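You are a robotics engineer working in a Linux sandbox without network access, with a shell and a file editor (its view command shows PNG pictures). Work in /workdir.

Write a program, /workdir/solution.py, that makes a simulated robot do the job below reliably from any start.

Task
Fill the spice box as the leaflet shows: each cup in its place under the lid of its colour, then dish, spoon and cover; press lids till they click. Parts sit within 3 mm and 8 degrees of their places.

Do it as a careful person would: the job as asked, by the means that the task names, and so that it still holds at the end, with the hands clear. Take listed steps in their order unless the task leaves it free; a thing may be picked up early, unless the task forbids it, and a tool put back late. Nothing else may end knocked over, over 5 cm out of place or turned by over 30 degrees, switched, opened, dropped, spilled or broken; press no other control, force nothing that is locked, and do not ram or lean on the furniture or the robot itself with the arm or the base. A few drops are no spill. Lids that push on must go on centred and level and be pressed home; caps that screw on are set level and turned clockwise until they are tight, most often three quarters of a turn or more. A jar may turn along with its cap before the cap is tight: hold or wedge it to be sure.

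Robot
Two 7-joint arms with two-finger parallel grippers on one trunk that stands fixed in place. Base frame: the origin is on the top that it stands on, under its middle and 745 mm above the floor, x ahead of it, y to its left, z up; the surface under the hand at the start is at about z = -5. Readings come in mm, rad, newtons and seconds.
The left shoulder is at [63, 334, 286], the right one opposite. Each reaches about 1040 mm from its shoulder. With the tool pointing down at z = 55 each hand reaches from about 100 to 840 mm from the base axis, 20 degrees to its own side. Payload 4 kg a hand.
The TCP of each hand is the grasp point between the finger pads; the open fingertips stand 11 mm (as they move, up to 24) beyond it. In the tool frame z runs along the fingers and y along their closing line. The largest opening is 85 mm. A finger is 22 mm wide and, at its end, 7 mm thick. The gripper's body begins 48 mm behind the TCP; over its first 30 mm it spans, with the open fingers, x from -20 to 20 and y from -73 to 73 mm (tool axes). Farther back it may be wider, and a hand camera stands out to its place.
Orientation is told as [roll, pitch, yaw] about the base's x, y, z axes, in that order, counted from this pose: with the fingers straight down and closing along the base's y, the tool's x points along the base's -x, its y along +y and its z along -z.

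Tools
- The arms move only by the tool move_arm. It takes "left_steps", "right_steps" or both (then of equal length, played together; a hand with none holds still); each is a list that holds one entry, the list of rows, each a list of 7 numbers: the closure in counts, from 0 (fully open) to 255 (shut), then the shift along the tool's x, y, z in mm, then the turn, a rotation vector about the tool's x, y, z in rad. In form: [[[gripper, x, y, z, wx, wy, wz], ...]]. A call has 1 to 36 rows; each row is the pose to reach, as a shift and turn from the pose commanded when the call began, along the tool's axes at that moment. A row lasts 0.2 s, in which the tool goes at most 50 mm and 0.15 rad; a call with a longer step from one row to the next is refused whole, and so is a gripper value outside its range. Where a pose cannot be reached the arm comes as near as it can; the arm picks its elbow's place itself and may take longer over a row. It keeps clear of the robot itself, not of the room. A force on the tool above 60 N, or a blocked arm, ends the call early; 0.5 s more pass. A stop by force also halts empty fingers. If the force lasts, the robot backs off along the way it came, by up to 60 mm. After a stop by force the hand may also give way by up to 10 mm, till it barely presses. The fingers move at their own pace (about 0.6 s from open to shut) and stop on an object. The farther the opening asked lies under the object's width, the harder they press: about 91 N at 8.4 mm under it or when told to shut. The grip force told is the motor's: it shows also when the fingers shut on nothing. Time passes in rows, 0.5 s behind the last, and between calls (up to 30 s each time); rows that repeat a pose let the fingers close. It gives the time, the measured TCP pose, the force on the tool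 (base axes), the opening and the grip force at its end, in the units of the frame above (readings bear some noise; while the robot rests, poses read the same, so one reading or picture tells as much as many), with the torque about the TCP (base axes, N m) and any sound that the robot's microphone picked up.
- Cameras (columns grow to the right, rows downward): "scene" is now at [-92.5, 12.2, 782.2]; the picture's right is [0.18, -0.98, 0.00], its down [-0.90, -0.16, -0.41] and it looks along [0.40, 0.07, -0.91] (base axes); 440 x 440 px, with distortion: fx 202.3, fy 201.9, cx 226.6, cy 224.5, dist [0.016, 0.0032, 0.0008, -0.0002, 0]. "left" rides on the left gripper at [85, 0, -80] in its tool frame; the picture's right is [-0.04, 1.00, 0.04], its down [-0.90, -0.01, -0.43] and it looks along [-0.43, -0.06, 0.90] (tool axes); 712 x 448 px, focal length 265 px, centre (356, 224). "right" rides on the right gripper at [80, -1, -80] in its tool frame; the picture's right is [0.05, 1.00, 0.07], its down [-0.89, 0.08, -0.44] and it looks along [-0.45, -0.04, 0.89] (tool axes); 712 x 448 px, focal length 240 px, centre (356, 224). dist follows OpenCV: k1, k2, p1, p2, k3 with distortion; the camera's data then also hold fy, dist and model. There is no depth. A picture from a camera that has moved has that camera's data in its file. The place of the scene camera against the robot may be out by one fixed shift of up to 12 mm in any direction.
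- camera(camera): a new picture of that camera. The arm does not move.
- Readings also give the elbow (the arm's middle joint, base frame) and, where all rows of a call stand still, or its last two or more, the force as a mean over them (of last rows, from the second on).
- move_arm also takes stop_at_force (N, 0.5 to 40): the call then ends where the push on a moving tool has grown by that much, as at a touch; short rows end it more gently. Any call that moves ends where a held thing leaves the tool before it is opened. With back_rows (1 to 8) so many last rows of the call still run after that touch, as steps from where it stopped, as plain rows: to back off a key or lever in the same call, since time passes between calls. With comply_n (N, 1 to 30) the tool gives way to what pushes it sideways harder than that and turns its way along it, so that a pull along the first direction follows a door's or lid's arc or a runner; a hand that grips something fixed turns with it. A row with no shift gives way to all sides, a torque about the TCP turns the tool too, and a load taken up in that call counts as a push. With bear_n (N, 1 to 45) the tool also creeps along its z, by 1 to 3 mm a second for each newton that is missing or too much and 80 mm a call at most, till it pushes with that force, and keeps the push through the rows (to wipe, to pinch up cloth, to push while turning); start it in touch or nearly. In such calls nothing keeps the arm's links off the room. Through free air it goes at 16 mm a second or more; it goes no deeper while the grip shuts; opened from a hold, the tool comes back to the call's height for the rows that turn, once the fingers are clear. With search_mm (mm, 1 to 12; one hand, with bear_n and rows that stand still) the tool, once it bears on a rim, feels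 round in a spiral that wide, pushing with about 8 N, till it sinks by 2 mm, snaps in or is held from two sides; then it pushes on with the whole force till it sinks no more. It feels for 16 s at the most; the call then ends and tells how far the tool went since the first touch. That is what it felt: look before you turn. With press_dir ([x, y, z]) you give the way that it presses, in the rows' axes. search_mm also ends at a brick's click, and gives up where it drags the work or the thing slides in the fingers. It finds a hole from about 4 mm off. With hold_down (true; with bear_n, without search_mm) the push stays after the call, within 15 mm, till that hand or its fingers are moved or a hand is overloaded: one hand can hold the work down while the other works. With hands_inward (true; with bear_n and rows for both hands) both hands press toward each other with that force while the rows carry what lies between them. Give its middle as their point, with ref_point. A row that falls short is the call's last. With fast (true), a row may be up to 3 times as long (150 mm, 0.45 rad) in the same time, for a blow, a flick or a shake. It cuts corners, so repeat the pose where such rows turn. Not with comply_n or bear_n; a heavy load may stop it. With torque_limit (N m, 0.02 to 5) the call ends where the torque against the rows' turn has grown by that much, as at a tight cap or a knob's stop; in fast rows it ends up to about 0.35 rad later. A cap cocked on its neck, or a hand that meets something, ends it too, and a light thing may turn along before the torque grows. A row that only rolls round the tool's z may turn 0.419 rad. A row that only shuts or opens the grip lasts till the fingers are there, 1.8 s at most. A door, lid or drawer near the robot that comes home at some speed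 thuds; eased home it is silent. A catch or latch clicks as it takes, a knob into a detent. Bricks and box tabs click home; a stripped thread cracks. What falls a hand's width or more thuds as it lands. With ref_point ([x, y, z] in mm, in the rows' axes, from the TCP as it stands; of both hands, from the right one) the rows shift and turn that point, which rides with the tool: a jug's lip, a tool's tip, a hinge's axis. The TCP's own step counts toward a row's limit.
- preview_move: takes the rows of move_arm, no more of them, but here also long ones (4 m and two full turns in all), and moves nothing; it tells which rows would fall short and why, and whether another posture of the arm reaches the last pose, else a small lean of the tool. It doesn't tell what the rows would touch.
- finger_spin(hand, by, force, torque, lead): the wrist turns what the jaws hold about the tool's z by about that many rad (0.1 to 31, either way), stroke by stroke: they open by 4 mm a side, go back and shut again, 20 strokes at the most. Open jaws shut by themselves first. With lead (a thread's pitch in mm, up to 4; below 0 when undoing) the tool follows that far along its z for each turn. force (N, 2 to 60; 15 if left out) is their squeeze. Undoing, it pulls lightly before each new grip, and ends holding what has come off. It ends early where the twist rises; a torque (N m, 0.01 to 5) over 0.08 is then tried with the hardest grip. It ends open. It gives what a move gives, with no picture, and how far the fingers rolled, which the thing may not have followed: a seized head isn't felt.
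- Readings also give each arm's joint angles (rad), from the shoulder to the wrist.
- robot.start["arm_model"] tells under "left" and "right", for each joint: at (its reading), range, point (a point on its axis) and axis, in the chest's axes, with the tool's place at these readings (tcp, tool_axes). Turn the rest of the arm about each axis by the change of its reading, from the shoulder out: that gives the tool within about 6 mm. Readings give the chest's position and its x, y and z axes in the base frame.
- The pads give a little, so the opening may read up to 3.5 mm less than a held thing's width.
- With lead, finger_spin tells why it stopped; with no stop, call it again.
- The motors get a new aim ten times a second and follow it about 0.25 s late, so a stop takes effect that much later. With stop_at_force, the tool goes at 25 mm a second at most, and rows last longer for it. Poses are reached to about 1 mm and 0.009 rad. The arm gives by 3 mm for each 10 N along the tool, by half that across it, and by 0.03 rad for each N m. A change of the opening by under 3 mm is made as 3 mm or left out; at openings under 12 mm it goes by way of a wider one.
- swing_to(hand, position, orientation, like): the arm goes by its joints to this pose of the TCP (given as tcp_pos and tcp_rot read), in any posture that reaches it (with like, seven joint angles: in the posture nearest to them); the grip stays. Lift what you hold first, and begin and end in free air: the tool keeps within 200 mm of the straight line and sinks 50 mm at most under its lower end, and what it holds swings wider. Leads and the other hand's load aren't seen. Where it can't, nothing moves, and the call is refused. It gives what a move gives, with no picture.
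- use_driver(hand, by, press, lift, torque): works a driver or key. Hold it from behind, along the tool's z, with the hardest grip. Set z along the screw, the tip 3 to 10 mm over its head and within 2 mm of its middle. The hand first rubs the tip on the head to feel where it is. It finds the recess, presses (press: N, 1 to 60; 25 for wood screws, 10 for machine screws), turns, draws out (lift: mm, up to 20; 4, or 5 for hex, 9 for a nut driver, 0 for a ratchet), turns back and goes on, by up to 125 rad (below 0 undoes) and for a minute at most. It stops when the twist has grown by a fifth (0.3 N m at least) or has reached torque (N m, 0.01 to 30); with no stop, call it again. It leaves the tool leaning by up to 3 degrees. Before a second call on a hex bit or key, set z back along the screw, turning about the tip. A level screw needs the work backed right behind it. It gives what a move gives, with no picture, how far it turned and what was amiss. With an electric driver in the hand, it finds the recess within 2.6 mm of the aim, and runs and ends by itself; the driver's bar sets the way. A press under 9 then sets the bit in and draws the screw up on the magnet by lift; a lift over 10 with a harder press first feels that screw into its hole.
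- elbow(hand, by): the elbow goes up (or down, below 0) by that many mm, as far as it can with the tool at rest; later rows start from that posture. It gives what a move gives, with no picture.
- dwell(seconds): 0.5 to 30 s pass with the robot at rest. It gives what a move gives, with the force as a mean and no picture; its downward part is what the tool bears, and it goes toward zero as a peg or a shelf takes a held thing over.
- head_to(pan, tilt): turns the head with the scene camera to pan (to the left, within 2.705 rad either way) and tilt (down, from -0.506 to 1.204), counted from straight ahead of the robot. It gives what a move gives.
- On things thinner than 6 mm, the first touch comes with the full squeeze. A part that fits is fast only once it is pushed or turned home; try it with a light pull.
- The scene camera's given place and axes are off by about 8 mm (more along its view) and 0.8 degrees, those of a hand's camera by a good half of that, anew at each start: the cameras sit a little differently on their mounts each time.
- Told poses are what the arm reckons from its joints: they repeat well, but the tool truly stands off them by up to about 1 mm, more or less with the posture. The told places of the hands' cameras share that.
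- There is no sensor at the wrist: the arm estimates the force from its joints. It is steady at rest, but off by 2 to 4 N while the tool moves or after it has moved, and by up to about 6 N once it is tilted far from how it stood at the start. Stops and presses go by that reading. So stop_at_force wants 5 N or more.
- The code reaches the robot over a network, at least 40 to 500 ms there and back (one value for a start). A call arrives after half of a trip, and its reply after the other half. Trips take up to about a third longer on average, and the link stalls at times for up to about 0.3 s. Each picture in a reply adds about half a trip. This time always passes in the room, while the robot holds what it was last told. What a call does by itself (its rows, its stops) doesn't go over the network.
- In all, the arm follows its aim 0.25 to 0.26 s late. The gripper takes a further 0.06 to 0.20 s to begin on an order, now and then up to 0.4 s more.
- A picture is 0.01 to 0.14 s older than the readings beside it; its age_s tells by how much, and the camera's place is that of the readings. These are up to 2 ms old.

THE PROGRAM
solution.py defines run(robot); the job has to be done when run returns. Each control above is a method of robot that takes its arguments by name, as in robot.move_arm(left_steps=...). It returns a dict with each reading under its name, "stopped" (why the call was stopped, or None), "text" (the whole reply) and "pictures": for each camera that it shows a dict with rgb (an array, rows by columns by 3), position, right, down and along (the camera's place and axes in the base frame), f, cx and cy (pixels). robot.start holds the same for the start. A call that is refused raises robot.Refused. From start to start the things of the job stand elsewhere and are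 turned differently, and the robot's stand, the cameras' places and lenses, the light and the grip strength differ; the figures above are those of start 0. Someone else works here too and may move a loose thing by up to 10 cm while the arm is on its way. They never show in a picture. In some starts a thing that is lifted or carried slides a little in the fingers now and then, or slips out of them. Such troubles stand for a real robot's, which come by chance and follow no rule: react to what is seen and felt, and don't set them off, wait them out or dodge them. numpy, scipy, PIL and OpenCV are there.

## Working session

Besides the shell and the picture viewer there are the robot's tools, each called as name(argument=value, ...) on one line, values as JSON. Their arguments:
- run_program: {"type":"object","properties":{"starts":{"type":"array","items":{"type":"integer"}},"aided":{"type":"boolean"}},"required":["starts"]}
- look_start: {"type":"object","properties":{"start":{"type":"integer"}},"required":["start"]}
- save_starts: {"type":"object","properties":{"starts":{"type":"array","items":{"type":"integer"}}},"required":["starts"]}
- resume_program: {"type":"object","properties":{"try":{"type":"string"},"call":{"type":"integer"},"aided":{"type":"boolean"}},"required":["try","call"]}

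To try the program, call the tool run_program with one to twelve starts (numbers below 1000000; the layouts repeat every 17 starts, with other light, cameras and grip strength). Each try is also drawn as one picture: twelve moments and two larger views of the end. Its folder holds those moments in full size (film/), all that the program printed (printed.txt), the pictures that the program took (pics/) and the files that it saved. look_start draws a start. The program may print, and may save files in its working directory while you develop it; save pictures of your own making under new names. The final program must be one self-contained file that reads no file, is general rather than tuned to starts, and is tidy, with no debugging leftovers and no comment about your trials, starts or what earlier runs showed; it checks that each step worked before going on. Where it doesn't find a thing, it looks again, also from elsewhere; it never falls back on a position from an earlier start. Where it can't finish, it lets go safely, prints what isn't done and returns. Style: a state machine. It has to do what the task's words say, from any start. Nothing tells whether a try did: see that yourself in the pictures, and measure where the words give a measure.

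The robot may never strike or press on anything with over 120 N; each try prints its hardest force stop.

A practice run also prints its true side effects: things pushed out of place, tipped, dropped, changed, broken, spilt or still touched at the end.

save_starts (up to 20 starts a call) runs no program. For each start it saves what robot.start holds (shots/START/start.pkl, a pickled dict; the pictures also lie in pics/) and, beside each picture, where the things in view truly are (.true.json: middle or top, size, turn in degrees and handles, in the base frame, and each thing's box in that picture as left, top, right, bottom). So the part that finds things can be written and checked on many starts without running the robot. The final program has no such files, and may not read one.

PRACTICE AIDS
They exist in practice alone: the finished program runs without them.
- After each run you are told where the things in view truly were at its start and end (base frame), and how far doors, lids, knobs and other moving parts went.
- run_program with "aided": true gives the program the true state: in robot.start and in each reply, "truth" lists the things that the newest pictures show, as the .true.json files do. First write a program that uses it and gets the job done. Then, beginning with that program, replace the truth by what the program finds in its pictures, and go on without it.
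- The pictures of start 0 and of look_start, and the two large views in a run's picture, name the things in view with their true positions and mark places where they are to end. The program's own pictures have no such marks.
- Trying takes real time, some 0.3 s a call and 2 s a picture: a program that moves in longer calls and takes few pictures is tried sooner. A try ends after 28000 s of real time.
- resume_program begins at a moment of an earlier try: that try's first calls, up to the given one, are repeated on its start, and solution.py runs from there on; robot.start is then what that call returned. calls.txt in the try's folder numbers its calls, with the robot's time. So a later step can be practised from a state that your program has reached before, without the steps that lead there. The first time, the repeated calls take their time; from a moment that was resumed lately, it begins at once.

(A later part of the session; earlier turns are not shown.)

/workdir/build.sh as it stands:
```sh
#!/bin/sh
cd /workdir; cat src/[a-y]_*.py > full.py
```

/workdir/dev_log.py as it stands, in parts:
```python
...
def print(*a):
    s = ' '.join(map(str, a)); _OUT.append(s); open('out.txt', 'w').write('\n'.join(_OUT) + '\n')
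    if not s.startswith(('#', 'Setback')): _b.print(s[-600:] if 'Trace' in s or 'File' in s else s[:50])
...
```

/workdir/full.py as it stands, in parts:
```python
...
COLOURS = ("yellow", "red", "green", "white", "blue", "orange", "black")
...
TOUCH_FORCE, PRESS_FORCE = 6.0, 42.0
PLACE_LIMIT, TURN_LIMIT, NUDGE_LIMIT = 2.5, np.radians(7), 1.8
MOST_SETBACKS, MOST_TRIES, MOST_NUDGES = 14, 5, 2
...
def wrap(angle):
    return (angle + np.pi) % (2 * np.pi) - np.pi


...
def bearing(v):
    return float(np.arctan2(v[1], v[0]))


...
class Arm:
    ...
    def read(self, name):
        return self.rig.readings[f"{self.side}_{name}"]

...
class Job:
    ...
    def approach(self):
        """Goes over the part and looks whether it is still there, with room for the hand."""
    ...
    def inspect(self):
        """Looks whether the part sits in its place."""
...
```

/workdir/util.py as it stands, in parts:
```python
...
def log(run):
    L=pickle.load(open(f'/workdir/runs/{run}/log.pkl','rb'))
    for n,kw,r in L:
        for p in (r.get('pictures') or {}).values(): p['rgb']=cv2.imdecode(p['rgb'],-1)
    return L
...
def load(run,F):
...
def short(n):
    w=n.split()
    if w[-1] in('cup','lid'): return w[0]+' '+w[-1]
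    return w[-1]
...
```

```bash
cd /workdir && cp full.py solution.py; cat > sab.sh <<'E'
for d in runs/$1_*; do echo == $d; sed -n '/#sabotaged/,$p' $d/out.txt | grep -E "sabot|Setback|inspect|approach.*tilt [0-9]{2,}|approach.*/[0-9]{2,}|Trace|Error|Not fit" | sed 's/Setback in //; s/ err\[.*\] tilt/ tilt/; s/#[0-9]* [0-9]*s inspect.*/OK/' | cut -c1-110 | uniq -c | head -24; done
E
sh sab.sh 028
```

```text
== runs/028_start10
      1 #sabotaged ['white cup', 'black cup', 'white lid', 'black lid'] 113
      3 OK
      1 #196 454s approach tilt 90/90 sup 0.55
      1 grasp: the fingers shut to 0.0 mm on the white cup
      3 OK
      1 #289 664s approach tilt 90/90 sup 0.51
      4 OK
      1 #385 851s approach tilt 146/146 sup 0.51
      1 OK
      1 #434 952s approach tilt 22/20 sup 0.65
      2 OK
      1 approach: the right arm finds no way to the black lid
      1 approach: the black lid is no longer where it was
      4 OK
== runs/028_start12
      1 #sabotaged ['white cup', 'black cup', 'white lid', 'black lid'] 123
      1 sight: the box is no longer where it was
      3 OK
      1 #194 462s approach tilt 90/90 sup 0.54
      3 OK
      1 #267 626s approach tilt 90/90 sup 0.56
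      4 OK
      1 #376 848s approach tilt 117/146 sup 0.45
      1 approach: the white lid is no longer where it was
      1 #388 881s approach tilt 146/146 sup 0.25
      1 sight: the white lid has slid in the fingers
      1 OK
      1 #444 988s approach tilt 19/19 sup 0.60
      6 OK
== runs/028_start15
      1 #sabotaged ['white cup', 'black cup', 'white lid', 'black lid'] 115
      1 sight: the box is no longer where it was
      1 OK
      1 #155 372s approach tilt 13/13 sup 0.80
      2 OK
      1 #189 443s approach tilt 90/90 sup 0.45
      3 carry: the right arm finds no way with the white cup
      3 OK
      1 #274 625s approach tilt 90/90 sup 0.58
      3 OK
      1 sight: the green lid has slid in the fingers
      1 OK
      1 #370 809s approach tilt 146/146 sup 0.70
      3 OK
      1 #445 959s approach tilt 146/146 sup 0.41
      1 sight: the black lid has slid in the fingers
      1 #472 1010s approach tilt 0/146 sup 0.74
      2 OK
      1 approach: the spoon lies a little differently
      2 OK
== runs/028_start4
      1 #sabotaged ['white cup', 'black cup', 'white lid', 'black lid'] 110
      1 OK
      1 #146 380s approach tilt 12/13 sup 0.83
      2 OK
      1 #182 464s approach tilt 90/90 sup 0.48
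      1 approach: the white cup is no longer where it was
      1 #200 519s approach tilt 90/90 sup 0.46
      1 #228 595s approach tilt 180/180 sup 0.49
      1 #258 681s approach tilt 90/90 sup 0.53
      1 #287 763s approach tilt 180/180 sup 0.50
      1 #316 847s approach tilt 90/90 sup 0.42
      2 OK
      1 sight: the orange cup has slid in the fingers
      1 OK
      1 #420 1100s approach tilt 90/90 sup 0.60
      1 OK
      1 #464 1198s approach tilt 14/14 sup 0.79
      3 OK
      1 #530 1323s approach tilt 146/145 sup 0.47
      1 sight: the white lid has slid in the fingers
      1 line_up: the white lid was stopped over its place: stopped in row 8 (left hand): the held thing left the tool;
      3 OK
      1 choose: no hand can get at the black lid
      4 OK
```

```bash
cd /workdir && grep -h true_off runs/028*/out.txt | tr '\n' ';'; echo; cat > t31.py <<'E'
from util import *
import full as F,glob,sys
from full import *
np.set_printoptions(precision=1)
TR={'37':-141,'38':-146,'40':-152,'51':-153,'52':-151,'43':-155,'44':-144,'46':-154,'48':-146,'49':-147,'4':-146,'10':-144,'12':-153,'15':-144}
for d in sorted(glob.glob(f'runs/{sys.argv[1]}_*')):
    SN=pickle.load(open(f'{d}/snap.pkl','rb')); S0=[S for S in SN if S['bearings']][0]; right=S0['leaflet'][3]-np.pi/2
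    S=[S for S in SN if S['name']=='approach' and S['transfer'][0]=='Dish' and len(S['fitted'])==14][0]; s=S['size'][0]; c=S['parts']['tin'][2][:2,3]
    P=np.array([complex(*(S['parts'][k+' lid'][2][:2,3]-c)) for k in COLOURS[1:]]); B=np.exp(1j*np.array([S['bearings'][k] for k in COLOURS[1:]])); Z=P/B
    worst=[np.abs(Z*np.exp(-1j*np.angle(z))-52*s).max() for z in Z]
    E=SN[-1]; k=d.split('start')[1]
    print(d[5:8],k,np.degrees(wrap(np.array([S0['bearings']['red'],S0['bearings']['spoon']])-right)),'rad',Z.real-52*s,'tan',Z.imag,'red %.1f any %.1f'%(worst[0],max(worst)),'spoon %.1f'%np.degrees(wrap(bearing(E['parts']['spoon'][2][:3,0])-E['bearings']['spoon'])),k in TR and round(TR[k]-np.degrees(wrap(E['bearings']['spoon'])),1))
E
python t31.py "02[568]" | sed 's/  */ /g; s/ 0\./ ./g; s/-0\./-./g'
```

```text
# true_off 2.0 1.1 2.5 1.1 2.1 2.2;# true_off 2.0 1.2 2.4 0.9 2.2 0.7;# true_off 2.0 1.3 2.3 0.7 0.8 0.9;# true_off 1.0 0.8 1.9 1.3 1.7 0.6;# true_off 1.0 1.0 1.2 1.0 0.2 1.2 233.1;# true_off 2.2 1.6 1.7 0.7 1.4 0.7;
025 37 [ 39. -58.4] rad [ .2 -.1 -.1 -1. -.1 -.6] tan [ . -.9 .4 -.6 -.2 1.3] red 1.4 any 2.2 spoon 1.8 1.8
025 38 [ 39. -58.5] rad [ .5 .9 -.9 .7 -.1 .4] tan [ .6 -.6 -1. .1 .2 .7] red 1.9 any 1.9 spoon 1.2 .5
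025 39 [ 39. -57.9] rad [ 1.4 -.8 .9 .7 .8 1. ] tan [ .3 -.6 -.2 -.1 .4 .3] red 1.4 any 1.7 spoon .2 False
025 40 [ 39. -58.6] rad [ .3 -.3 .1 .1 .5 .7] tan [ .7 -1.4 .2 .3 -.5 .6] red 2.1 any 2.1 spoon -.7 .2
025 41 [ 40.5 -58.4] rad [ 1.2 .2 -.3 .6 -.2 1.4] tan [-1.1 .1 -.1 .2 .2 .7] red 2.2 any 2.2 spoon -.2 False
025 51 [ 40.5 -57.9] rad [-.2 1. .9 -.3 -.8 -. ] tan [ 1.4 .1 -.9 -.1 -.1 -.4] red 2.6 any 2.6 spoon -.6 .1
025 52 [ 40.5 -58.3] rad [ . -.7 1.2 1. 1.3 .1] tan [ 1.1 -.3 -1. -.6 -.4 1.2] red 2.4 any 2.5 spoon -.0 .6
025 53 [ 40.5 -58.6] rad [-.9 .5 -.9 -.3 1.2 .2] tan [ 1.2 .8 -1.3 -.4 -.3 -.1] red 2.6 any 2.6 spoon .9 False
026 42 [ 39. -58.9] rad [-1.5 -.5 -.7 1.4 1.3 1.4] tan [ .2 .4 .1 -.8 . .2] red 1.7 any 1.8 spoon -.3 False
026 43 [ 39. -58.2] rad [-.4 -1.3 .8 1. 1. .7] tan [-.2 . -.1 -.6 -. .8] red 1.3 any 1.7 spoon .6 -.1
026 44 [ 39. -58.8] rad [ .2 -.2 -.4 .4 .7 1.2] tan [ .6 -. -1.7 -.3 1. .5] red 2.3 any 2.8 spoon 2.2 1.3
026 45 [ 40.5 -57.9] rad [ .1 1. -.2 .4 .7 .9] tan [-.3 -.9 .4 .5 . .2] red 1.2 any 1.8 spoon -.5 False
026 46 [ 39. -58.1] rad [-1. .3 -.2 .7 1.7 .8] tan [ .4 .2 -.5 -1.1 .6 .4] red 1.7 any 2.3 spoon .2 -.0
026 47 [ 39. -58.9] rad [ 1.4 -1.1 -1.3 1.3 .8 -.2] tan [-.4 -1.4 .2 .4 .8 .3] red 1.6 any 2.5 spoon -.1 False
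026 48 [ 39. -58.9] rad [ .1 -.8 .7 .4 1.3 .5] tan [-1.3 -.2 .6 .2 . .8] red 2.2 any 2.2 spoon .6 .7
026 49 [ 39. -59.2] rad [0.2 1. 1.3 1.3 1.4 .4] tan [ .8 -1. -.3 . .3 .3] red 2.1 any 2.1 spoon -.6 -.4
026 50 [ 40.5 -59.3] rad [ .6 -.6 -. .9 1.3 1.1] tan [-1.3 1.6 1.2 -.4 -.7 -.5] red 2.9 any 2.9 spoon .3 False
026 58 [ 39. -59.3] rad [-. -.5 -.6 1.1 -.6 .4] tan [-.2 -.1 1.5 -.3 . -1. ] red 1.8 any 2.6 spoon -.3 False
026 70 [ 40.5 -58.3] rad [-.6 -. .1 -.2 -.3 1.1] tan [-.1 -1.3 -.2 .1 .6 1. ] red 1.5 any 2.5 spoon -.0 False
028 10 [ 39. -58.2] rad [ 1.4 -1.4 .6 -.1 -.2 -.3] tan [-.9 .7 .5 . -.3 -.1] red 2.1 any 2.1 spoon .4 -.4
028 12 [ 39. -58.5] rad [-.5 -1. -.5 .4 -.4 .2] tan [-.2 1. .8 -1.3 -.3 -. ] red 1.5 any 2.4 spoon 1.4 .4
028 15 [ 40.5 -58.2] rad [-.3 -.2 1.3 -.2 1. -.6] tan [-. .8 -.4 .1 -.2 -.3] red 1.4 any 1.8 spoon .4 1.0
028 4 [ 39. -56.7] rad [-.8 -1.2 .2 1.1 1.1 -.4] tan [-1.3 -. .3 .4 .9 -.2] red 2.4 any 2.4 spoon .2 -.1
```

```bash
cd /workdir && cat > t32.py <<'E'
from util import *
import full as F,glob,sys,re
from full import *
np.set_printoptions(precision=1); D=[]
for d in sorted(glob.glob('runs/028_*')+glob.glob('runs/021_*')):
    SN=pickle.load(open(f'{d}/snap.pkl','rb')); L=pickle.load(open(f'{d}/log.pkl','rb'))
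    S=[S for S in SN if S['name']=='approach' and S['transfer'][0]=='Dish' and len(S['fitted'])==14][0]
    T={short(t['name']):np.array(t['centre'][:2]) for t in [r['truth'] for _,_,r in L[:S['n']+1] if r.get('pictures')][-1]}
    e=np.array([S['parts'][k][2][:2,3]-S['parts']['tin'][2][:2,3]-(T[k]-T['tin']) for k in T if k.endswith('lid')]); D+=list(e); print(d,e.mean(0),e.std(0))
print(np.sqrt(np.mean(np.square(D))))
for d in sorted(glob.glob('runs/02[568]_*')):
    ls=open(d+'/out.txt').read().split('\n'); M=[(i,dict((k,np.hypot(*map(float,v.split()))) for k,v in re.findall(r'(\w{3})\[(.*?)\]',l))) for i,l in enumerate(ls) if 's measure_cups' in l]
    for (i,a),(j,b) in zip(M,M[1:]):
        k=[l.split()[3][:3] for l in ls[i:j] if ' choose ' in l and len(l.split())>3][0]; print(f'{a[k]:.1f}>{b[k]:.1f}',end=' ')
E
python t32.py
```

```text
runs/021_start1 [-0.4  0.5] [0.4 0.3]
runs/021_start2 [-0.3  0.1] [0.2 0.3]
runs/021_start3 [-0.3 -0.5] [0.3 0.3]
runs/021_start4 [-0.6 -0.1] [0.3 0.3]
runs/021_start6 [ 0.2 -0.3] [0.3 0.3]
runs/021_start8 [-0.3  0.2] [0.4 0.3]
runs/028_start10 [0.3 0.1] [0.3 0.4]
runs/028_start12 [ 0.1 -0.4] [0.3 0.2]
runs/028_start15 [ 0.1 -0.2] [0.2 0.3]
runs/028_start4 [ 0.1 -0. ] [0.4 0.3]
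0.43642097004860436
1.8>1.4 1.9>0.8 2.1>1.0 2.1>0.3 3.5>1.2 1.9>0.4 2.4>0.7 1.9>0.2 2.8>0.3 3.0>1.4 2.1>0.4 2.1>0.4 1.8>0.5 2.3>0.3 2.9>0.1 2.3>0.4 1.9>0.5 3.6>0.3 2.8>0.4 2.2>0.8 1.9>0.6 2.0>0.2 1.9>0.1 
```

```bash
cd /workdir && sed -i 's/2.5, np.radians(7), 1.8/2.5, np.radians(7), 1.5/' src/a_head.py && sh build.sh && cp full.py solution.py && python -c "import solution; print(solution.NUDGE_LIMIT)"; wc -l solution.py; grep -nE "open\(|pickle|truth|print\(|TODO|debug" solution.py; grep -nE "#|\"\"\"" solution.py | grep -iE "start|trial|run " ; awk 'length>120' solution.py; ls runs/026_start42/pics | tail -8; ls runs/026_start42/pics | wc -l; tail -4 runs/026_start42/calls.txt | cut -c1-200; cat "$(ls runs/026_start42/pics/*.json | tail -1)" | head -c 600
```

```text
1.5
2293 solution.py
1884:                print(f"Setback in {state.__name__}: {trouble}")
2289:        print(f"Not fitted: {', '.join(undone)}." if undone else "The spice box is filled and closed.")
1085:    """Poses along a way (pose_at takes 0 to 1), one a row, with a gentle start and end."""
1198:        """The poses as rows for move_arm, with turns that run on past half a circle."""
447_left.json
447_left.png
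450_left.json
450_left.png
457_left.json
457_left.png
471_left.json
471_left.png
146
424 751.4 s move_arm
425 751.5 s camera
426 751.6 s preview_move
427 756.2 s move_arm
{"position": [480.6, 57.6, 259.9], "right": [-0.5129, -0.8558, 0.0692], "down": [-0.7546, 0.4877, 0.439], "along": [-0.4093, 0.1729, -0.8959], "f": 260.3, "cx": 356.0, "cy": 224.0, "age_s": 0.029}
```

run_program(starts=[1003,2041,3062,4015,5019,6023,7027,8031,9035,10039,11043,12047])

```text
start 1003: the program ran to its end; ended at 1048 s after 564 calls; force stops 0; side effects: none; picture: runs/029_start1003/film.png
truly, at the start (base frame, mm): spice tin middle [398.0, 21.0, 35.0], turned -91.0 degrees; yellow turmeric cup middle [165.0, 290.0, 11.0], turned -86.0 degrees; red chilli cup middle [426.0, 461.0, 17.0], turned 118.0 degrees; green coriander cup middle [117.0, 193.0, 11.0], turned -115.0 degrees; white ginger cup middle [498.0, 371.0, 18.0], turned -107.0 degrees; blue mustard cup middle [255.0, 152.0, 18.0], turned -2.0 degrees; orange cumin cup middle [368.0, 372.0, 18.0], turned -27.0 degrees; black pepper cup middle [253.0, 405.0, 18.0], turned 49.0 degrees; inner dish middle [423.0, 242.0, 11.0], turned -28.0 degrees; brass spice spoon middle [266.0, 64.0, 8.0], turned -93.0 degrees; yellow cup lid middle [311.0, -324.0, 12.0], turned 177.0 degrees; red cup lid middle [554.0, -286.0, 4.0], turned 50.0 degrees; green cup lid middle [176.0, -98.0, 9.0], turned 85.0 degrees; white cup lid middle [100.0, -203.0, 4.0], turned 148.0 degrees; blue cup lid middle [199.0, -292.0, 12.0], turned -107.0 degrees; orange cup lid middle [379.0, -283.0, 12.0], turned -77.0 degrees
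truly, at the end (base frame, mm): spice tin middle [398.0, 21.0, 35.0], turned -91.0 degrees; inner dish middle [399.0, 20.0, 62.0], turned -58.0 degrees; brass spice spoon middle [375.0, 9.0, 62.0], turned -152.0 degrees; spice tin cover middle [398.0, 21.0, 74.0], turned -52.0 degrees; red tray middle [199.0, -692.0, 5.0], turned -102.0 degrees; yellow towel middle [-19.0, -607.0, 16.0], its own corners [[-6.0, -718.0, -4.0], [48.0, -667.0, 9.0], [-64.0, -477.0, -4.0], [4.0, -684.0, 38.0]], 18% lying open
Setback in carry: the right arm was stopped on its way: stopped in row 9 (right hand): the held thing left the tool; the commanded pose is now the measured one
Setback in approach: the red cup is no longer where it was
The spice box is filled and closed.

start 2041: the program ran to its end; ended at 1018 s after 496 calls; force stops 0; side effects: none; picture: runs/029_start2041/film.png
truly, at the start (base frame, mm): spice tin middle [367.0, 121.0, 45.0], turned 98.0 degrees; yellow turmeric cup middle [264.0, 229.0, 26.0], turned 17.0 degrees; red chilli cup middle [436.0, 537.0, 23.0], turned 80.0 degrees; green coriander cup middle [170.0, 340.0, 18.0], turned -148.0 degrees; white ginger cup middle [240.0, 292.0, 26.0], turned 173.0 degrees; blue mustard cup middle [343.0, 462.0, 26.0], turned 60.0 degrees; black pepper cup middle [525.0, 493.0, 24.0], turned -54.0 degrees; inner dish middle [398.0, 327.0, 16.0], turned 101.0 degrees; brass spice spoon middle [227.0, 131.0, 13.0], turned -96.0 degrees; yellow cup lid middle [236.0, -28.0, 18.0], turned 14.0 degrees; red cup lid middle [503.0, -234.0, 17.0], turned -124.0 degrees; green cup lid middle [401.0, -231.0, 18.0], turned -114.0 degrees; white cup lid middle [203.0, -194.0, 18.0], turned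 -175.0 degrees; blue cup lid middle [319.0, -283.0, 15.0], turned 82.0 degrees; orange cup lid middle [143.0, -3.0, 11.0], turned -54.0 degrees; black cup lid middle [120.0, -126.0, 11.0], turned -117.0 degrees
truly, at the end (base frame, mm): spice tin middle [367.0, 122.0, 45.0], turned 98.0 degrees; inner dish middle [368.0, 122.0, 75.0], turned 65.0 degrees; brass spice spoon middle [341.0, 108.0, 76.0], turned -151.0 degrees; spice tin cover middle [367.0, 122.0, 89.0], turned 115.0 degrees; red tray middle [241.0, -579.0, 10.0], turned -86.0 degrees; yellow towel middle [26.0, -540.0, 20.0], its own corners [[47.0, -650.0, 1.0], [97.0, -595.0, 14.0], [-27.0, -414.0, 1.0], [54.0, -615.0, 43.0]], 18% lying open
Setback in grasp: the red cup did not come up: stopped in row 3 (left hand): the held thing left the tool; the commanded pose is now the measured one
Setback in carry: the left arm was stopped on its way: stopped in row 5 (left hand): the held thing left the tool; the commanded pose is now the measured one
Setback in carry: the right arm was stopped on its way: stopped in row 1 (right hand): the held thing left the tool; the commanded pose is now the measured one
Setback in carry: the left arm was stopped on its way: stopped in row 9 (left hand): the held thing left the tool; the commanded pose is now the measured one
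The spice box is filled and closed.

start 3062: the program ran to its end; ended at 899 s after 531 calls; force stops 0; side effects: none; picture: runs/029_start3062/film.png
truly, at the start (base frame, mm): spice tin middle [351.0, -11.0, 37.0], turned -89.0 degrees; yellow turmeric cup middle [11.0, 182.0, 11.0], turned -143.0 degrees; red chilli cup middle [351.0, 394.0, 19.0], turned -18.0 degrees; green coriander cup middle [254.0, 256.0, 19.0], turned -119.0 degrees; white ginger cup middle [217.0, 71.0, 19.0], turned 43.0 degrees; blue mustard cup middle [305.0, 316.0, 19.0], turned -179.0 degrees; orange cumin cup middle [475.0, 337.0, 19.0], turned 13.0 degrees; black pepper cup middle [255.0, 137.0, 19.0], turned -144.0 degrees; inner dish middle [394.0, 172.0, 11.0], turned 79.0 degrees; brass spice spoon middle [221.0, -4.0, 7.0], turned 80.0 degrees; yellow cup lid middle [200.0, -247.0, 12.0], turned -177.0 degrees; red cup lid middle [553.0, -325.0, 4.0], turned -138.0 degrees; green cup lid middle [224.0, -370.0, 12.0], turned 86.0 degrees; white cup lid middle [333.0, -354.0, 12.0], turned 128.0 degrees; blue cup lid middle [242.0, -103.0, 12.0], turned 42.0 degrees; orange cup lid middle [114.0, -139.0, 4.0], turned 152.0 degrees
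truly, at the end (base frame, mm): spice tin middle [351.0, -13.0, 37.0], turned -89.0 degrees; spice tin cover middle [351.0, -13.0, 79.0], turned 48.0 degrees; red tray middle [191.0, -678.0, 4.0], turned -84.0 degrees
Setback in approach: the spoon lies a little differently
Setback in sight: the spoon has slid in the fingers
The spice box is filled and closed.

start 4015: the program ran to its end; ended at 780 s after 456 calls; force stops 0; side effects: none; picture: runs/029_start4015/film.png
truly, at the start (base frame, mm): spice tin middle [406.0, -255.0, 42.0], turned -66.0 degrees; yellow turmeric cup middle [180.0, 12.0, 23.0], turned -49.0 degrees; red chilli cup middle [383.0, 145.0, 23.0], turned -144.0 degrees; green coriander cup middle [139.0, -190.0, 16.0], turned 101.0 degrees; white ginger cup middle [287.0, 29.0, 23.0], turned 37.0 degrees; blue mustard cup middle [190.0, 109.0, 23.0], turned 70.0 degrees; orange cumin cup middle [242.0, -198.0, 23.0], turned 116.0 degrees; black pepper cup middle [470.0, 77.0, 23.0], turned -69.0 degrees; inner dish middle [388.0, -60.0, 14.0], turned -48.0 degrees; brass spice spoon middle [258.0, -304.0, 10.0], turned 89.0 degrees; yellow cup lid middle [270.0, -401.0, 16.0], turned -29.0 degrees; red cup lid middle [519.0, -695.0, 15.0], turned 57.0 degrees; blue cup lid middle [382.0, -623.0, 16.0], turned 67.0 degrees; orange cup lid middle [448.0, -636.0, 16.0], turned 11.0 degrees; black cup lid middle [146.0, -665.0, 8.0], turned 5.0 degrees; spice tin cover middle [408.0, -479.0, 21.0], turned -88.0 degrees
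truly, at the end (base frame, mm): spice tin middle [407.0, -253.0, 42.0], turned -66.0 degrees; inner dish middle [406.0, -253.0, 73.0], turned -81.0 degrees; brass spice spoon middle [382.0, -272.0, 74.0], turned -142.0 degrees; spice tin cover middle [407.0, -253.0, 87.0], turned -51.0 degrees
Setback in grasp: the fingers shut to 0.0 mm on the orange cup
Setback in sight: the green lid has slid in the fingers
The spice box is filled and closed.

start 5019: the program ran to its end; ended at 803 s after 449 calls; force stops 0; side effects: none; picture: runs/029_start5019/film.png
truly, at the start (base frame, mm): spice tin middle [370.0, -83.0, 31.0], turned -86.0 degrees; yellow turmeric cup middle [132.0, 107.0, 6.0], turned 123.0 degrees; red chilli cup middle [365.0, 333.0, 11.0], turned -106.0 degrees; green coriander cup middle [230.0, 182.0, 14.0], turned -67.0 degrees; white ginger cup middle [274.0, 327.0, 11.0], turned -165.0 degrees; blue mustard cup middle [133.0, -251.0, 6.0], turned 170.0 degrees; orange cumin cup middle [141.0, 189.0, 9.0], turned -77.0 degrees; black pepper cup middle [449.0, 333.0, 12.0], turned -44.0 degrees; inner dish middle [363.0, 87.0, 6.0], turned 50.0 degrees; brass spice spoon middle [238.0, -63.0, 3.0], turned -62.0 degrees; yellow cup lid middle [328.0, -504.0, 4.0], turned -172.0 degrees; red cup lid middle [500.0, -515.0, 0.0], turned 163.0 degrees; green cup lid middle [242.0, -168.0, 7.0], turned -160.0 degrees; white cup lid middle [235.0, -265.0, 7.0], turned 56.0 degrees; blue cup lid middle [217.0, -465.0, 7.0], turned 80.0 degrees; orange cup lid middle [381.0, -401.0, 7.0], turned 81.0 degrees
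truly, at the end (base frame, mm): spice tin middle [370.0, -83.0, 31.0], turned -86.0 degrees; spice tin cover middle [370.0, -83.0, 71.0], turned 118.0 degrees; yellow towel middle [60.0, -780.0, 11.0], its own corners [[90.0, -887.0, -9.0], [135.0, -829.0, 5.0], [-4.0, -658.0, -9.0], [94.0, -852.0, 33.0]], 18% lying open; red tray middle [303.0, -760.0, 0.0], turned -101.0 degrees
Setback in grasp: the fingers shut to 0.0 mm on the red cup
Setback in sight: the orange cup has slid in the fingers
The spice box is filled and closed.

start 6023: the program ran to its end; ended at 740 s after 394 calls; force stops 0; side effects: none; picture: runs/029_start6023/film.png
truly, at the start (base frame, mm): spice tin middle [389.0, -46.0, 38.0], turned -90.0 degrees; yellow turmeric cup middle [404.0, 285.0, 18.0], turned -70.0 degrees; red chilli cup middle [198.0, 324.0, 18.0], turned -159.0 degrees; green coriander cup middle [130.0, 34.0, 11.0], turned -2.0 degrees; white ginger cup middle [388.0, 364.0, 18.0], turned 69.0 degrees; blue mustard cup middle [267.0, 336.0, 18.0], turned 33.0 degrees; orange cumin cup middle [117.0, 209.0, 11.0], turned -78.0 degrees; black pepper cup middle [262.0, -80.0, 18.0], turned 75.0 degrees; inner dish middle [354.0, 143.0, 9.0], turned -42.0 degrees; brass spice spoon middle [125.0, -223.0, -2.0], turned -18.0 degrees; yellow cup lid middle [361.0, -424.0, 11.0], turned 128.0 degrees; red cup lid middle [653.0, -437.0, 3.0], turned 144.0 degrees; green cup lid middle [259.0, -149.0, 11.0], turned 104.0 degrees; white cup lid middle [183.0, -398.0, 3.0], turned 120.0 degrees; blue cup lid middle [267.0, -241.0, 11.0], turned -130.0 degrees; orange cup lid middle [450.0, -404.0, 11.0], turned -153.0 degrees
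truly, at the end (base frame, mm): spice tin middle [391.0, -45.0, 38.0], turned -90.0 degrees; spice tin cover middle [391.0, -45.0, 83.0], turned 164.0 degrees; yellow towel middle [117.0, -772.0, 13.0], its own corners [[153.0, -878.0, -7.0], [196.0, -817.0, 7.0], [48.0, -654.0, -7.0], [156.0, -843.0, 35.0]], 18% lying open; red tray middle [370.0, -820.0, 2.0], turned -84.0 degrees
The spice box is filled and closed.

start 7027: the program ran to its end; ended at 1122 s after 603 calls; force stops 0; side effects: none; picture: runs/029_start7027/film.png
truly, at the start (base frame, mm): spice tin middle [366.0, -162.0, 38.0], turned -89.0 degrees; yellow turmeric cup middle [247.0, -35.0, 21.0], turned -106.0 degrees; red chilli cup middle [409.0, 259.0, 21.0], turned -8.0 degrees; green coriander cup middle [53.0, 127.0, 13.0], turned -176.0 degrees; white ginger cup middle [520.0, 203.0, 18.0], turned -156.0 degrees; blue mustard cup middle [241.0, 282.0, 21.0], turned -29.0 degrees; orange cumin cup middle [95.0, 39.0, 13.0], turned 95.0 degrees; black pepper cup middle [480.0, 280.0, 21.0], turned 151.0 degrees; inner dish middle [391.0, 44.0, 13.0], turned 152.0 degrees; brass spice spoon middle [242.0, -102.0, 10.0], turned 140.0 degrees; yellow cup lid middle [264.0, -480.0, 14.0], turned 34.0 degrees; red cup lid middle [420.0, -572.0, 12.0], turned -20.0 degrees; green cup lid middle [105.0, -235.0, 7.0], turned 20.0 degrees; blue cup lid middle [236.0, -191.0, 14.0], turned 179.0 degrees; orange cup lid middle [337.0, -534.0, 14.0], turned 170.0 degrees; spice tin cover middle [343.0, -344.0, 19.0], turned -86.0 degrees
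truly, at the end (base frame, mm): spice tin middle [368.0, -164.0, 38.0], turned -89.0 degrees; yellow turmeric cup middle [367.0, -165.0, 25.0], turned -142.0 degrees; green coriander cup middle [417.0, -162.0, 25.0], turned 97.0 degrees; white ginger cup middle [390.0, -120.0, 25.0], turned 85.0 degrees; blue mustard cup middle [341.0, -123.0, 25.0], turned 177.0 degrees; orange cumin cup middle [318.0, -168.0, 25.0], turned 14.0 degrees; black pepper cup middle [343.0, -209.0, 25.0], turned -76.0 degrees; inner dish middle [368.0, -165.0, 66.0], turned 132.0 degrees; yellow cup lid middle [367.0, -165.0, 46.0], turned 94.0 degrees; red cup lid middle [394.0, -206.0, 46.0], turned 173.0 degrees; green cup lid middle [417.0, -162.0, 46.0], turned -51.0 degrees; white cup lid middle [390.0, -120.0, 46.0], turned 152.0 degrees; blue cup lid middle [341.0, -123.0, 46.0], turned -132.0 degrees; orange cup lid middle [318.0, -168.0, 46.0], turned -134.0 degrees; black cup lid middle [343.0, -209.0, 46.0], turned 135.0 degrees; spice tin cover middle [368.0, -164.0, 78.0], turned -46.0 degrees
Setback in carry: the right arm was stopped on its way: stopped in row 4 (right hand): the held thing left the tool; the commanded pose is now the measured one
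Setback in sight: the black cup has slid in the fingers
Setback in sight: the white lid has slid in the fingers
Setback in sight: the white lid has slid in the fingers
The spice box is filled and closed.

start 8031: the program ran to its end; ended at 901 s after 497 calls; force stops 0; side effects: none; picture: runs/029_start8031/film.png
truly, at the start (base frame, mm): spice tin middle [376.0, -73.0, 41.0], turned 80.0 degrees; yellow turmeric cup middle [356.0, 320.0, 22.0], turned -32.0 degrees; red chilli cup middle [296.0, 234.0, 22.0], turned 98.0 degrees; green coriander cup middle [145.0, 40.0, 14.0], turned -4.0 degrees; white ginger cup middle [229.0, 11.0, 22.0], turned 11.0 degrees; blue mustard cup middle [218.0, 279.0, 22.0], turned -149.0 degrees; orange cumin cup middle [137.0, 173.0, 14.0], turned -81.0 degrees; black pepper cup middle [513.0, 357.0, 14.0], turned -108.0 degrees; inner dish middle [366.0, 121.0, 12.0], turned 50.0 degrees; brass spice spoon middle [239.0, -79.0, 9.0], turned 89.0 degrees; yellow cup lid middle [339.0, -498.0, 12.0], turned -104.0 degrees; red cup lid middle [566.0, -388.0, 7.0], turned 118.0 degrees; green cup lid middle [229.0, -421.0, 14.0], turned -28.0 degrees; white cup lid middle [236.0, -223.0, 14.0], turned -81.0 degrees; blue cup lid middle [376.0, -436.0, 14.0], turned 108.0 degrees; orange cup lid middle [105.0, -220.0, 7.0], turned 152.0 degrees
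truly, at the end (base frame, mm): spice tin middle [375.0, -72.0, 41.0], turned 80.0 degrees; spice tin cover middle [375.0, -72.0, 86.0], turned 55.0 degrees; red tray middle [291.0, -765.0, 6.0], turned -110.0 degrees; yellow towel middle [29.0, -755.0, 17.0], its own corners [[54.0, -864.0, -3.0], [102.0, -808.0, 10.0], [-27.0, -630.0, -3.0], [60.0, -829.0, 39.0]], 18% lying open
The spice box is filled and closed.

start 9035: the program ran to its end; ended at 771 s after 444 calls; force stops 0; side effects: none; picture: runs/029_start9035/film.png
truly, at the start (base frame, mm): spice tin middle [411.0, 93.0, 38.0], turned -96.0 degrees; yellow turmeric cup middle [188.0, 340.0, 20.0], turned -17.0 degrees; red chilli cup middle [464.0, 533.0, 16.0], turned -31.0 degrees; green coriander cup middle [135.0, 200.0, 12.0], turned 160.0 degrees; white ginger cup middle [227.0, 160.0, 20.0], turned -102.0 degrees; blue mustard cup middle [339.0, 420.0, 20.0], turned -82.0 degrees; orange cumin cup middle [232.0, 441.0, 20.0], turned -171.0 degrees; black pepper cup middle [546.0, 433.0, 12.0], turned -143.0 degrees; inner dish middle [382.0, 299.0, 11.0], turned -89.0 degrees; brass spice spoon middle [255.0, 55.0, 8.0], turned 32.0 degrees; yellow cup lid middle [274.0, -56.0, 13.0], turned -125.0 degrees; red cup lid middle [555.0, -225.0, 10.0], turned -173.0 degrees; green cup lid middle [356.0, -255.0, 13.0], turned -29.0 degrees; white cup lid middle [184.0, -137.0, 5.0], turned -127.0 degrees; blue cup lid middle [445.0, -303.0, 13.0], turned 170.0 degrees; orange cup lid middle [169.0, -40.0, 5.0], turned 59.0 degrees
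truly, at the end (base frame, mm): spice tin middle [410.0, 94.0, 38.0], turned -96.0 degrees; spice tin cover middle [410.0, 94.0, 80.0], turned -5.0 degrees; yellow towel middle [118.0, -613.0, 15.0], its own corners [[153.0, -719.0, -4.0], [196.0, -658.0, 9.0], [49.0, -494.0, -4.0], [156.0, -683.0, 38.0]], 18% lying open; red tray middle [391.0, -631.0, 5.0], turned -79.0 degrees
Setback in approach: the right arm finds no way to the yellow cup
Setback in carry: the left arm was stopped on its way: stopped in row 1 (left hand): the held thing left the tool; the commanded pose is now the measured one
The spice box is filled and closed.

start 10039: the program ran to its end; ended at 1541 s after 709 calls; force stops 0; side effects: none; picture: runs/029_start10039/film.png
truly, at the start (base frame, mm): spice tin middle [380.0, -48.0, 32.0], turned -107.0 degrees; yellow turmeric cup middle [275.0, 264.0, 15.0], turned -166.0 degrees; red chilli cup middle [484.0, 366.0, 12.0], turned -36.0 degrees; green coriander cup middle [190.0, 230.0, 12.0], turned 6.0 degrees; white ginger cup middle [368.0, 383.0, 12.0], turned -31.0 degrees; blue mustard cup middle [280.0, 342.0, 15.0], turned -125.0 degrees; orange cumin cup middle [378.0, 286.0, 15.0], turned 40.0 degrees; black pepper cup middle [243.0, 63.0, 15.0], turned -19.0 degrees; inner dish middle [406.0, 152.0, 7.0], turned -171.0 degrees; brass spice spoon middle [238.0, 6.0, 4.0], turned 159.0 degrees; yellow cup lid middle [269.0, -468.0, 1.0], turned 108.0 degrees; red cup lid middle [229.0, -104.0, 8.0], turned -92.0 degrees; green cup lid middle [360.0, -368.0, 8.0], turned -92.0 degrees; white cup lid middle [150.0, -400.0, 8.0], turned 119.0 degrees; blue cup lid middle [421.0, -399.0, 8.0],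 turned 15.0 degrees; orange cup lid middle [205.0, -197.0, 8.0], turned -64.0 degrees
truly, at the end (base frame, mm): spice tin middle [381.0, -48.0, 32.0], turned -107.0 degrees; yellow turmeric cup middle [380.0, -47.0, 19.0], turned 170.0 degrees; red chilli cup middle [406.0, -88.0, 19.0], turned -106.0 degrees; green coriander cup middle [432.0, -43.0, 19.0], turned 99.0 degrees; white ginger cup middle [402.0, -3.0, 19.0], turned -165.0 degrees; blue mustard cup middle [353.0, -7.0, 19.0], turned 166.0 degrees; orange cumin cup middle [331.0, -53.0, 19.0], turned -16.0 degrees; inner dish middle [406.0, 152.0, 7.0], turned -171.0 degrees; brass spice spoon middle [238.0, 6.0, 4.0], turned 159.0 degrees; yellow cup lid middle [380.0, -47.0, 40.0], turned 179.0 degrees; red cup lid middle [406.0, -88.0, 40.0], turned -23.0 degrees; green cup lid middle [432.0, -43.0, 40.0], turned -71.0 degrees; white cup lid middle [402.0, -3.0, 40.0], turned 128.0 degrees; blue cup lid middle [458.0, -249.0, 9.0], turned -112.0 degrees; orange cup lid middle [331.0, -53.0, 40.0], turned -25.0 degrees; black cup lid middle [359.0, -93.0, 40.0], turned -29.0 degrees
Setback in approach: the white cup lies a little differently
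Setback in carry: the left arm was stopped on its way: stopped in row 4 (left hand): the held thing left the tool; the commanded pose is now the measured one
Setback in carry: the right arm was stopped on its way: stopped in row 12 (right hand): the held thing left the tool; the commanded pose is now the measured one
Setback in approach: the blue lid lies a little differently
Setback in choose: no hand can get at the blue lid
Setback in search_widely: not to be seen: blue lid
Setback in choose: no hand can get at the blue lid
Setback in search_widely: not to be seen: blue lid
Setback in choose: no hand can get at the blue lid
Setback in search_widely: not to be seen: blue lid
Not fitted: blue lid, dish, spoon, cover.

start 11043: the program ran to its end; ended at 963 s after 515 calls; force stops 0; side effects: none; picture: runs/029_start11043/film.png
truly, at the start (base frame, mm): spice tin middle [388.0, -10.0, 40.0], turned -99.0 degrees; yellow turmeric cup middle [190.0, 353.0, 21.0], turned -154.0 degrees; red chilli cup middle [257.0, 143.0, 21.0], turned -157.0 degrees; green coriander cup middle [61.0, 86.0, 13.0], turned -3.0 degrees; white ginger cup middle [369.0, 408.0, 13.0], turned 37.0 degrees; blue mustard cup middle [219.0, 55.0, 21.0], turned -168.0 degrees; orange cumin cup middle [364.0, 312.0, 21.0], turned -47.0 degrees; black pepper cup middle [467.0, 353.0, 21.0], turned 35.0 degrees; inner dish middle [397.0, 173.0, 12.0], turned -2.0 degrees; brass spice spoon middle [261.0, -41.0, 8.0], turned -77.0 degrees; yellow cup lid middle [335.0, -387.0, 13.0], turned 32.0 degrees; red cup lid middle [603.0, -362.0, 5.0], turned -55.0 degrees; green cup lid middle [237.0, -120.0, 13.0], turned 51.0 degrees; white cup lid middle [106.0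, -217.0, 5.0], turned 31.0 degrees; blue cup lid middle [424.0, -432.0, 12.0], turned -135.0 degrees; orange cup lid middle [272.0, -187.0, 13.0], turned -154.0 degrees
truly, at the end (base frame, mm): spice tin middle [390.0, -12.0, 40.0], turned -99.0 degrees; yellow turmeric cup middle [387.0, -11.0, 25.0], turned -161.0 degrees; red chilli cup middle [427.0, -52.0, 25.0], turned -90.0 degrees; white ginger cup middle [404.0, 39.0, 25.0], turned -10.0 degrees; blue mustard cup middle [352.0, 28.0, 25.0], turned -153.0 degrees; orange cumin cup middle [335.0, -24.0, 25.0], turned -35.0 degrees; black pepper cup middle [372.0, -64.0, 25.0], turned 79.0 degrees; inner dish middle [390.0, -12.0, 70.0], turned -13.0 degrees; brass spice spoon middle [364.0, -28.0, 70.0], turned -146.0 degrees; yellow cup lid middle [387.0, -11.0, 48.0], turned 90.0 degrees; red cup lid middle [427.0, -52.0, 48.0], turned -9.0 degrees; green cup lid middle [442.0, 1.0, 48.0], turned 38.0 degrees; white cup lid middle [404.0, 39.0, 48.0], turned -59.0 degrees; blue cup lid middle [352.0, 28.0, 48.0], turned -76.0 degrees; orange cup lid middle [335.0, -24.0, 48.0], turned -112.0 degrees; black cup lid middle [372.0, -64.0, 48.0], turned 170.0 degrees
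Setback in approach: the right arm finds no way to the yellow cup
Setback in carry: the right arm was stopped on its way: stopped in row 10 (right hand): the held thing left the tool; the commanded pose is now the measured one
Setback in carry: the right arm was stopped on its way: stopped in row 17 (right hand): the held thing left the tool; the commanded pose is now the measured one
Setback in carry: the right arm was stopped on its way: stopped in row 7 (right hand): the held thing left the tool; the commanded pose is now the measured one
Setback in approach: the spoon lies a little differently
Setback in grasp: the fingers shut to 0.0 mm on the spoon
The spice box is filled and closed.

start 12047: the program ran to its end; ended at 1011 s after 500 calls; force stops 0; side effects: none; picture: runs/029_start12047/film.png
truly, at the start (base frame, mm): spice tin middle [394.0, 73.0, 35.0], turned -74.0 degrees; yellow turmeric cup middle [330.0, 432.0, 18.0], turned 101.0 degrees; red chilli cup middle [250.0, 246.0, 18.0], turned -16.0 degrees; green coriander cup middle [137.0, 237.0, 11.0], turned -83.0 degrees; white ginger cup middle [250.0, 150.0, 18.0], turned 25.0 degrees; blue mustard cup middle [475.0, 415.0, 18.0], turned -96.0 degrees; orange cumin cup middle [195.0, 469.0, 15.0], turned 131.0 degrees; black pepper cup middle [504.0, 496.0, 15.0], turned 122.0 degrees; inner dish middle [394.0, 275.0, 11.0], turned -157.0 degrees; brass spice spoon middle [251.0, 67.0, 7.0], turned 83.0 degrees; yellow cup lid middle [228.0, -84.0, 12.0], turned 52.0 degrees; red cup lid middle [523.0, -241.0, 5.0], turned -162.0 degrees; green cup lid middle [279.0, -260.0, 12.0], turned -171.0 degrees; white cup lid middle [104.0, -124.0, 5.0], turned -170.0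 degrees; blue cup lid middle [356.0, -356.0, 10.0], turned -37.0 degrees; orange cup lid middle [136.0, -51.0, 5.0], turned 162.0 degrees
truly, at the end (base frame, mm): spice tin middle [395.0, 74.0, 35.0], turned -74.0 degrees; spice tin cover middle [395.0, 74.0, 74.0], turned 173.0 degrees; red tray middle [288.0, -663.0, 5.0], turned -96.0 degrees; yellow towel middle [-5.0, -590.0, 16.0], its own corners [[13.0, -700.0, -4.0], [65.0, -647.0, 10.0], [-55.0, -462.0, -4.0], [21.0, -666.0, 38.0]], 18% lying open
The spice box is filled and closed.
```

```bash
cd /workdir && ls && wc -l src/* && cat runs/029_start10039/printed.txt && cat runs/029_start11043/printed.txt && ls runs/029_start10039/pics | wc -l
```

```text
build.sh
cs.py
dev_log.py
exp1.py
exp2.py
exp3.py
exp4.py
exp5.py
full.py
lib0.py
pics
rt.py
runs
sab.sh
shots
show.py
sm.sh
solution.py
src
start0
t1.py
t10.py
t11.py
t12.py
t13.py
t14.py
t15.py
t16.py
t17.py
t18.py
t19.py
t19.sh
t2.py
t20.py
t21.py
t22.py
t23.py
t24.py
t25.py
t26.py
t27.py
t28.py
t29.py
t3.py
t30.py
t31.py
t32.py
t4.py
t5.py
t6.py
t7.py
t8.py
t9.py
tl.py
tmp
util.py
    53 src/a_head.py
    80 src/b_geom.py
   182 src/c_vision.py
   394 src/d_shapes.py
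   248 src/e_find.py
   118 src/f_body.py
   212 src/g_arm.py
   295 src/h_bench.py
   138 src/i_pilot.py
   139 src/j_plan.py
   434 src/k_job.py
  2293 total
Setback in approach: the white cup lies a little differently
Setback in carry: the left arm was stopped on its way: stopped in row 4 (left hand): the held thing left the tool; the commanded pose is now the measured one
Setback in carry: the right arm was stopped on its way: stopped in row 12 (right hand): the held thing left the tool; the commanded pose is now the measured one
Setback in approach: the blue lid lies a little differently
Setback in choose: no hand can get at the blue lid
Setback in search_widely: not to be seen: blue lid
Setback in choose: no hand can get at the blue lid
Setback in search_widely: not to be seen: blue lid
Setback in choose: no hand can get at the blue lid
Setback in search_widely: not to be seen: blue lid
Not fitted: blue lid, dish, spoon, cover.
Setback in approach: the right arm finds no way to the yellow cup
Setback in carry: the right arm was stopped on its way: stopped in row 10 (right hand): the held thing left the tool; the commanded pose is now the measured one
Setback in carry: the right arm was stopped on its way: stopped in row 17 (right hand): the held thing left the tool; the commanded pose is now the measured one
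Setback in carry: the right arm was stopped on its way: stopped in row 7 (right hand): the held thing left the tool; the commanded pose is now the measured one
Setback in approach: the spoon lies a little differently
Setback in grasp: the fingers shut to 0.0 mm on the spoon
The spice box is filled and closed.
288
```

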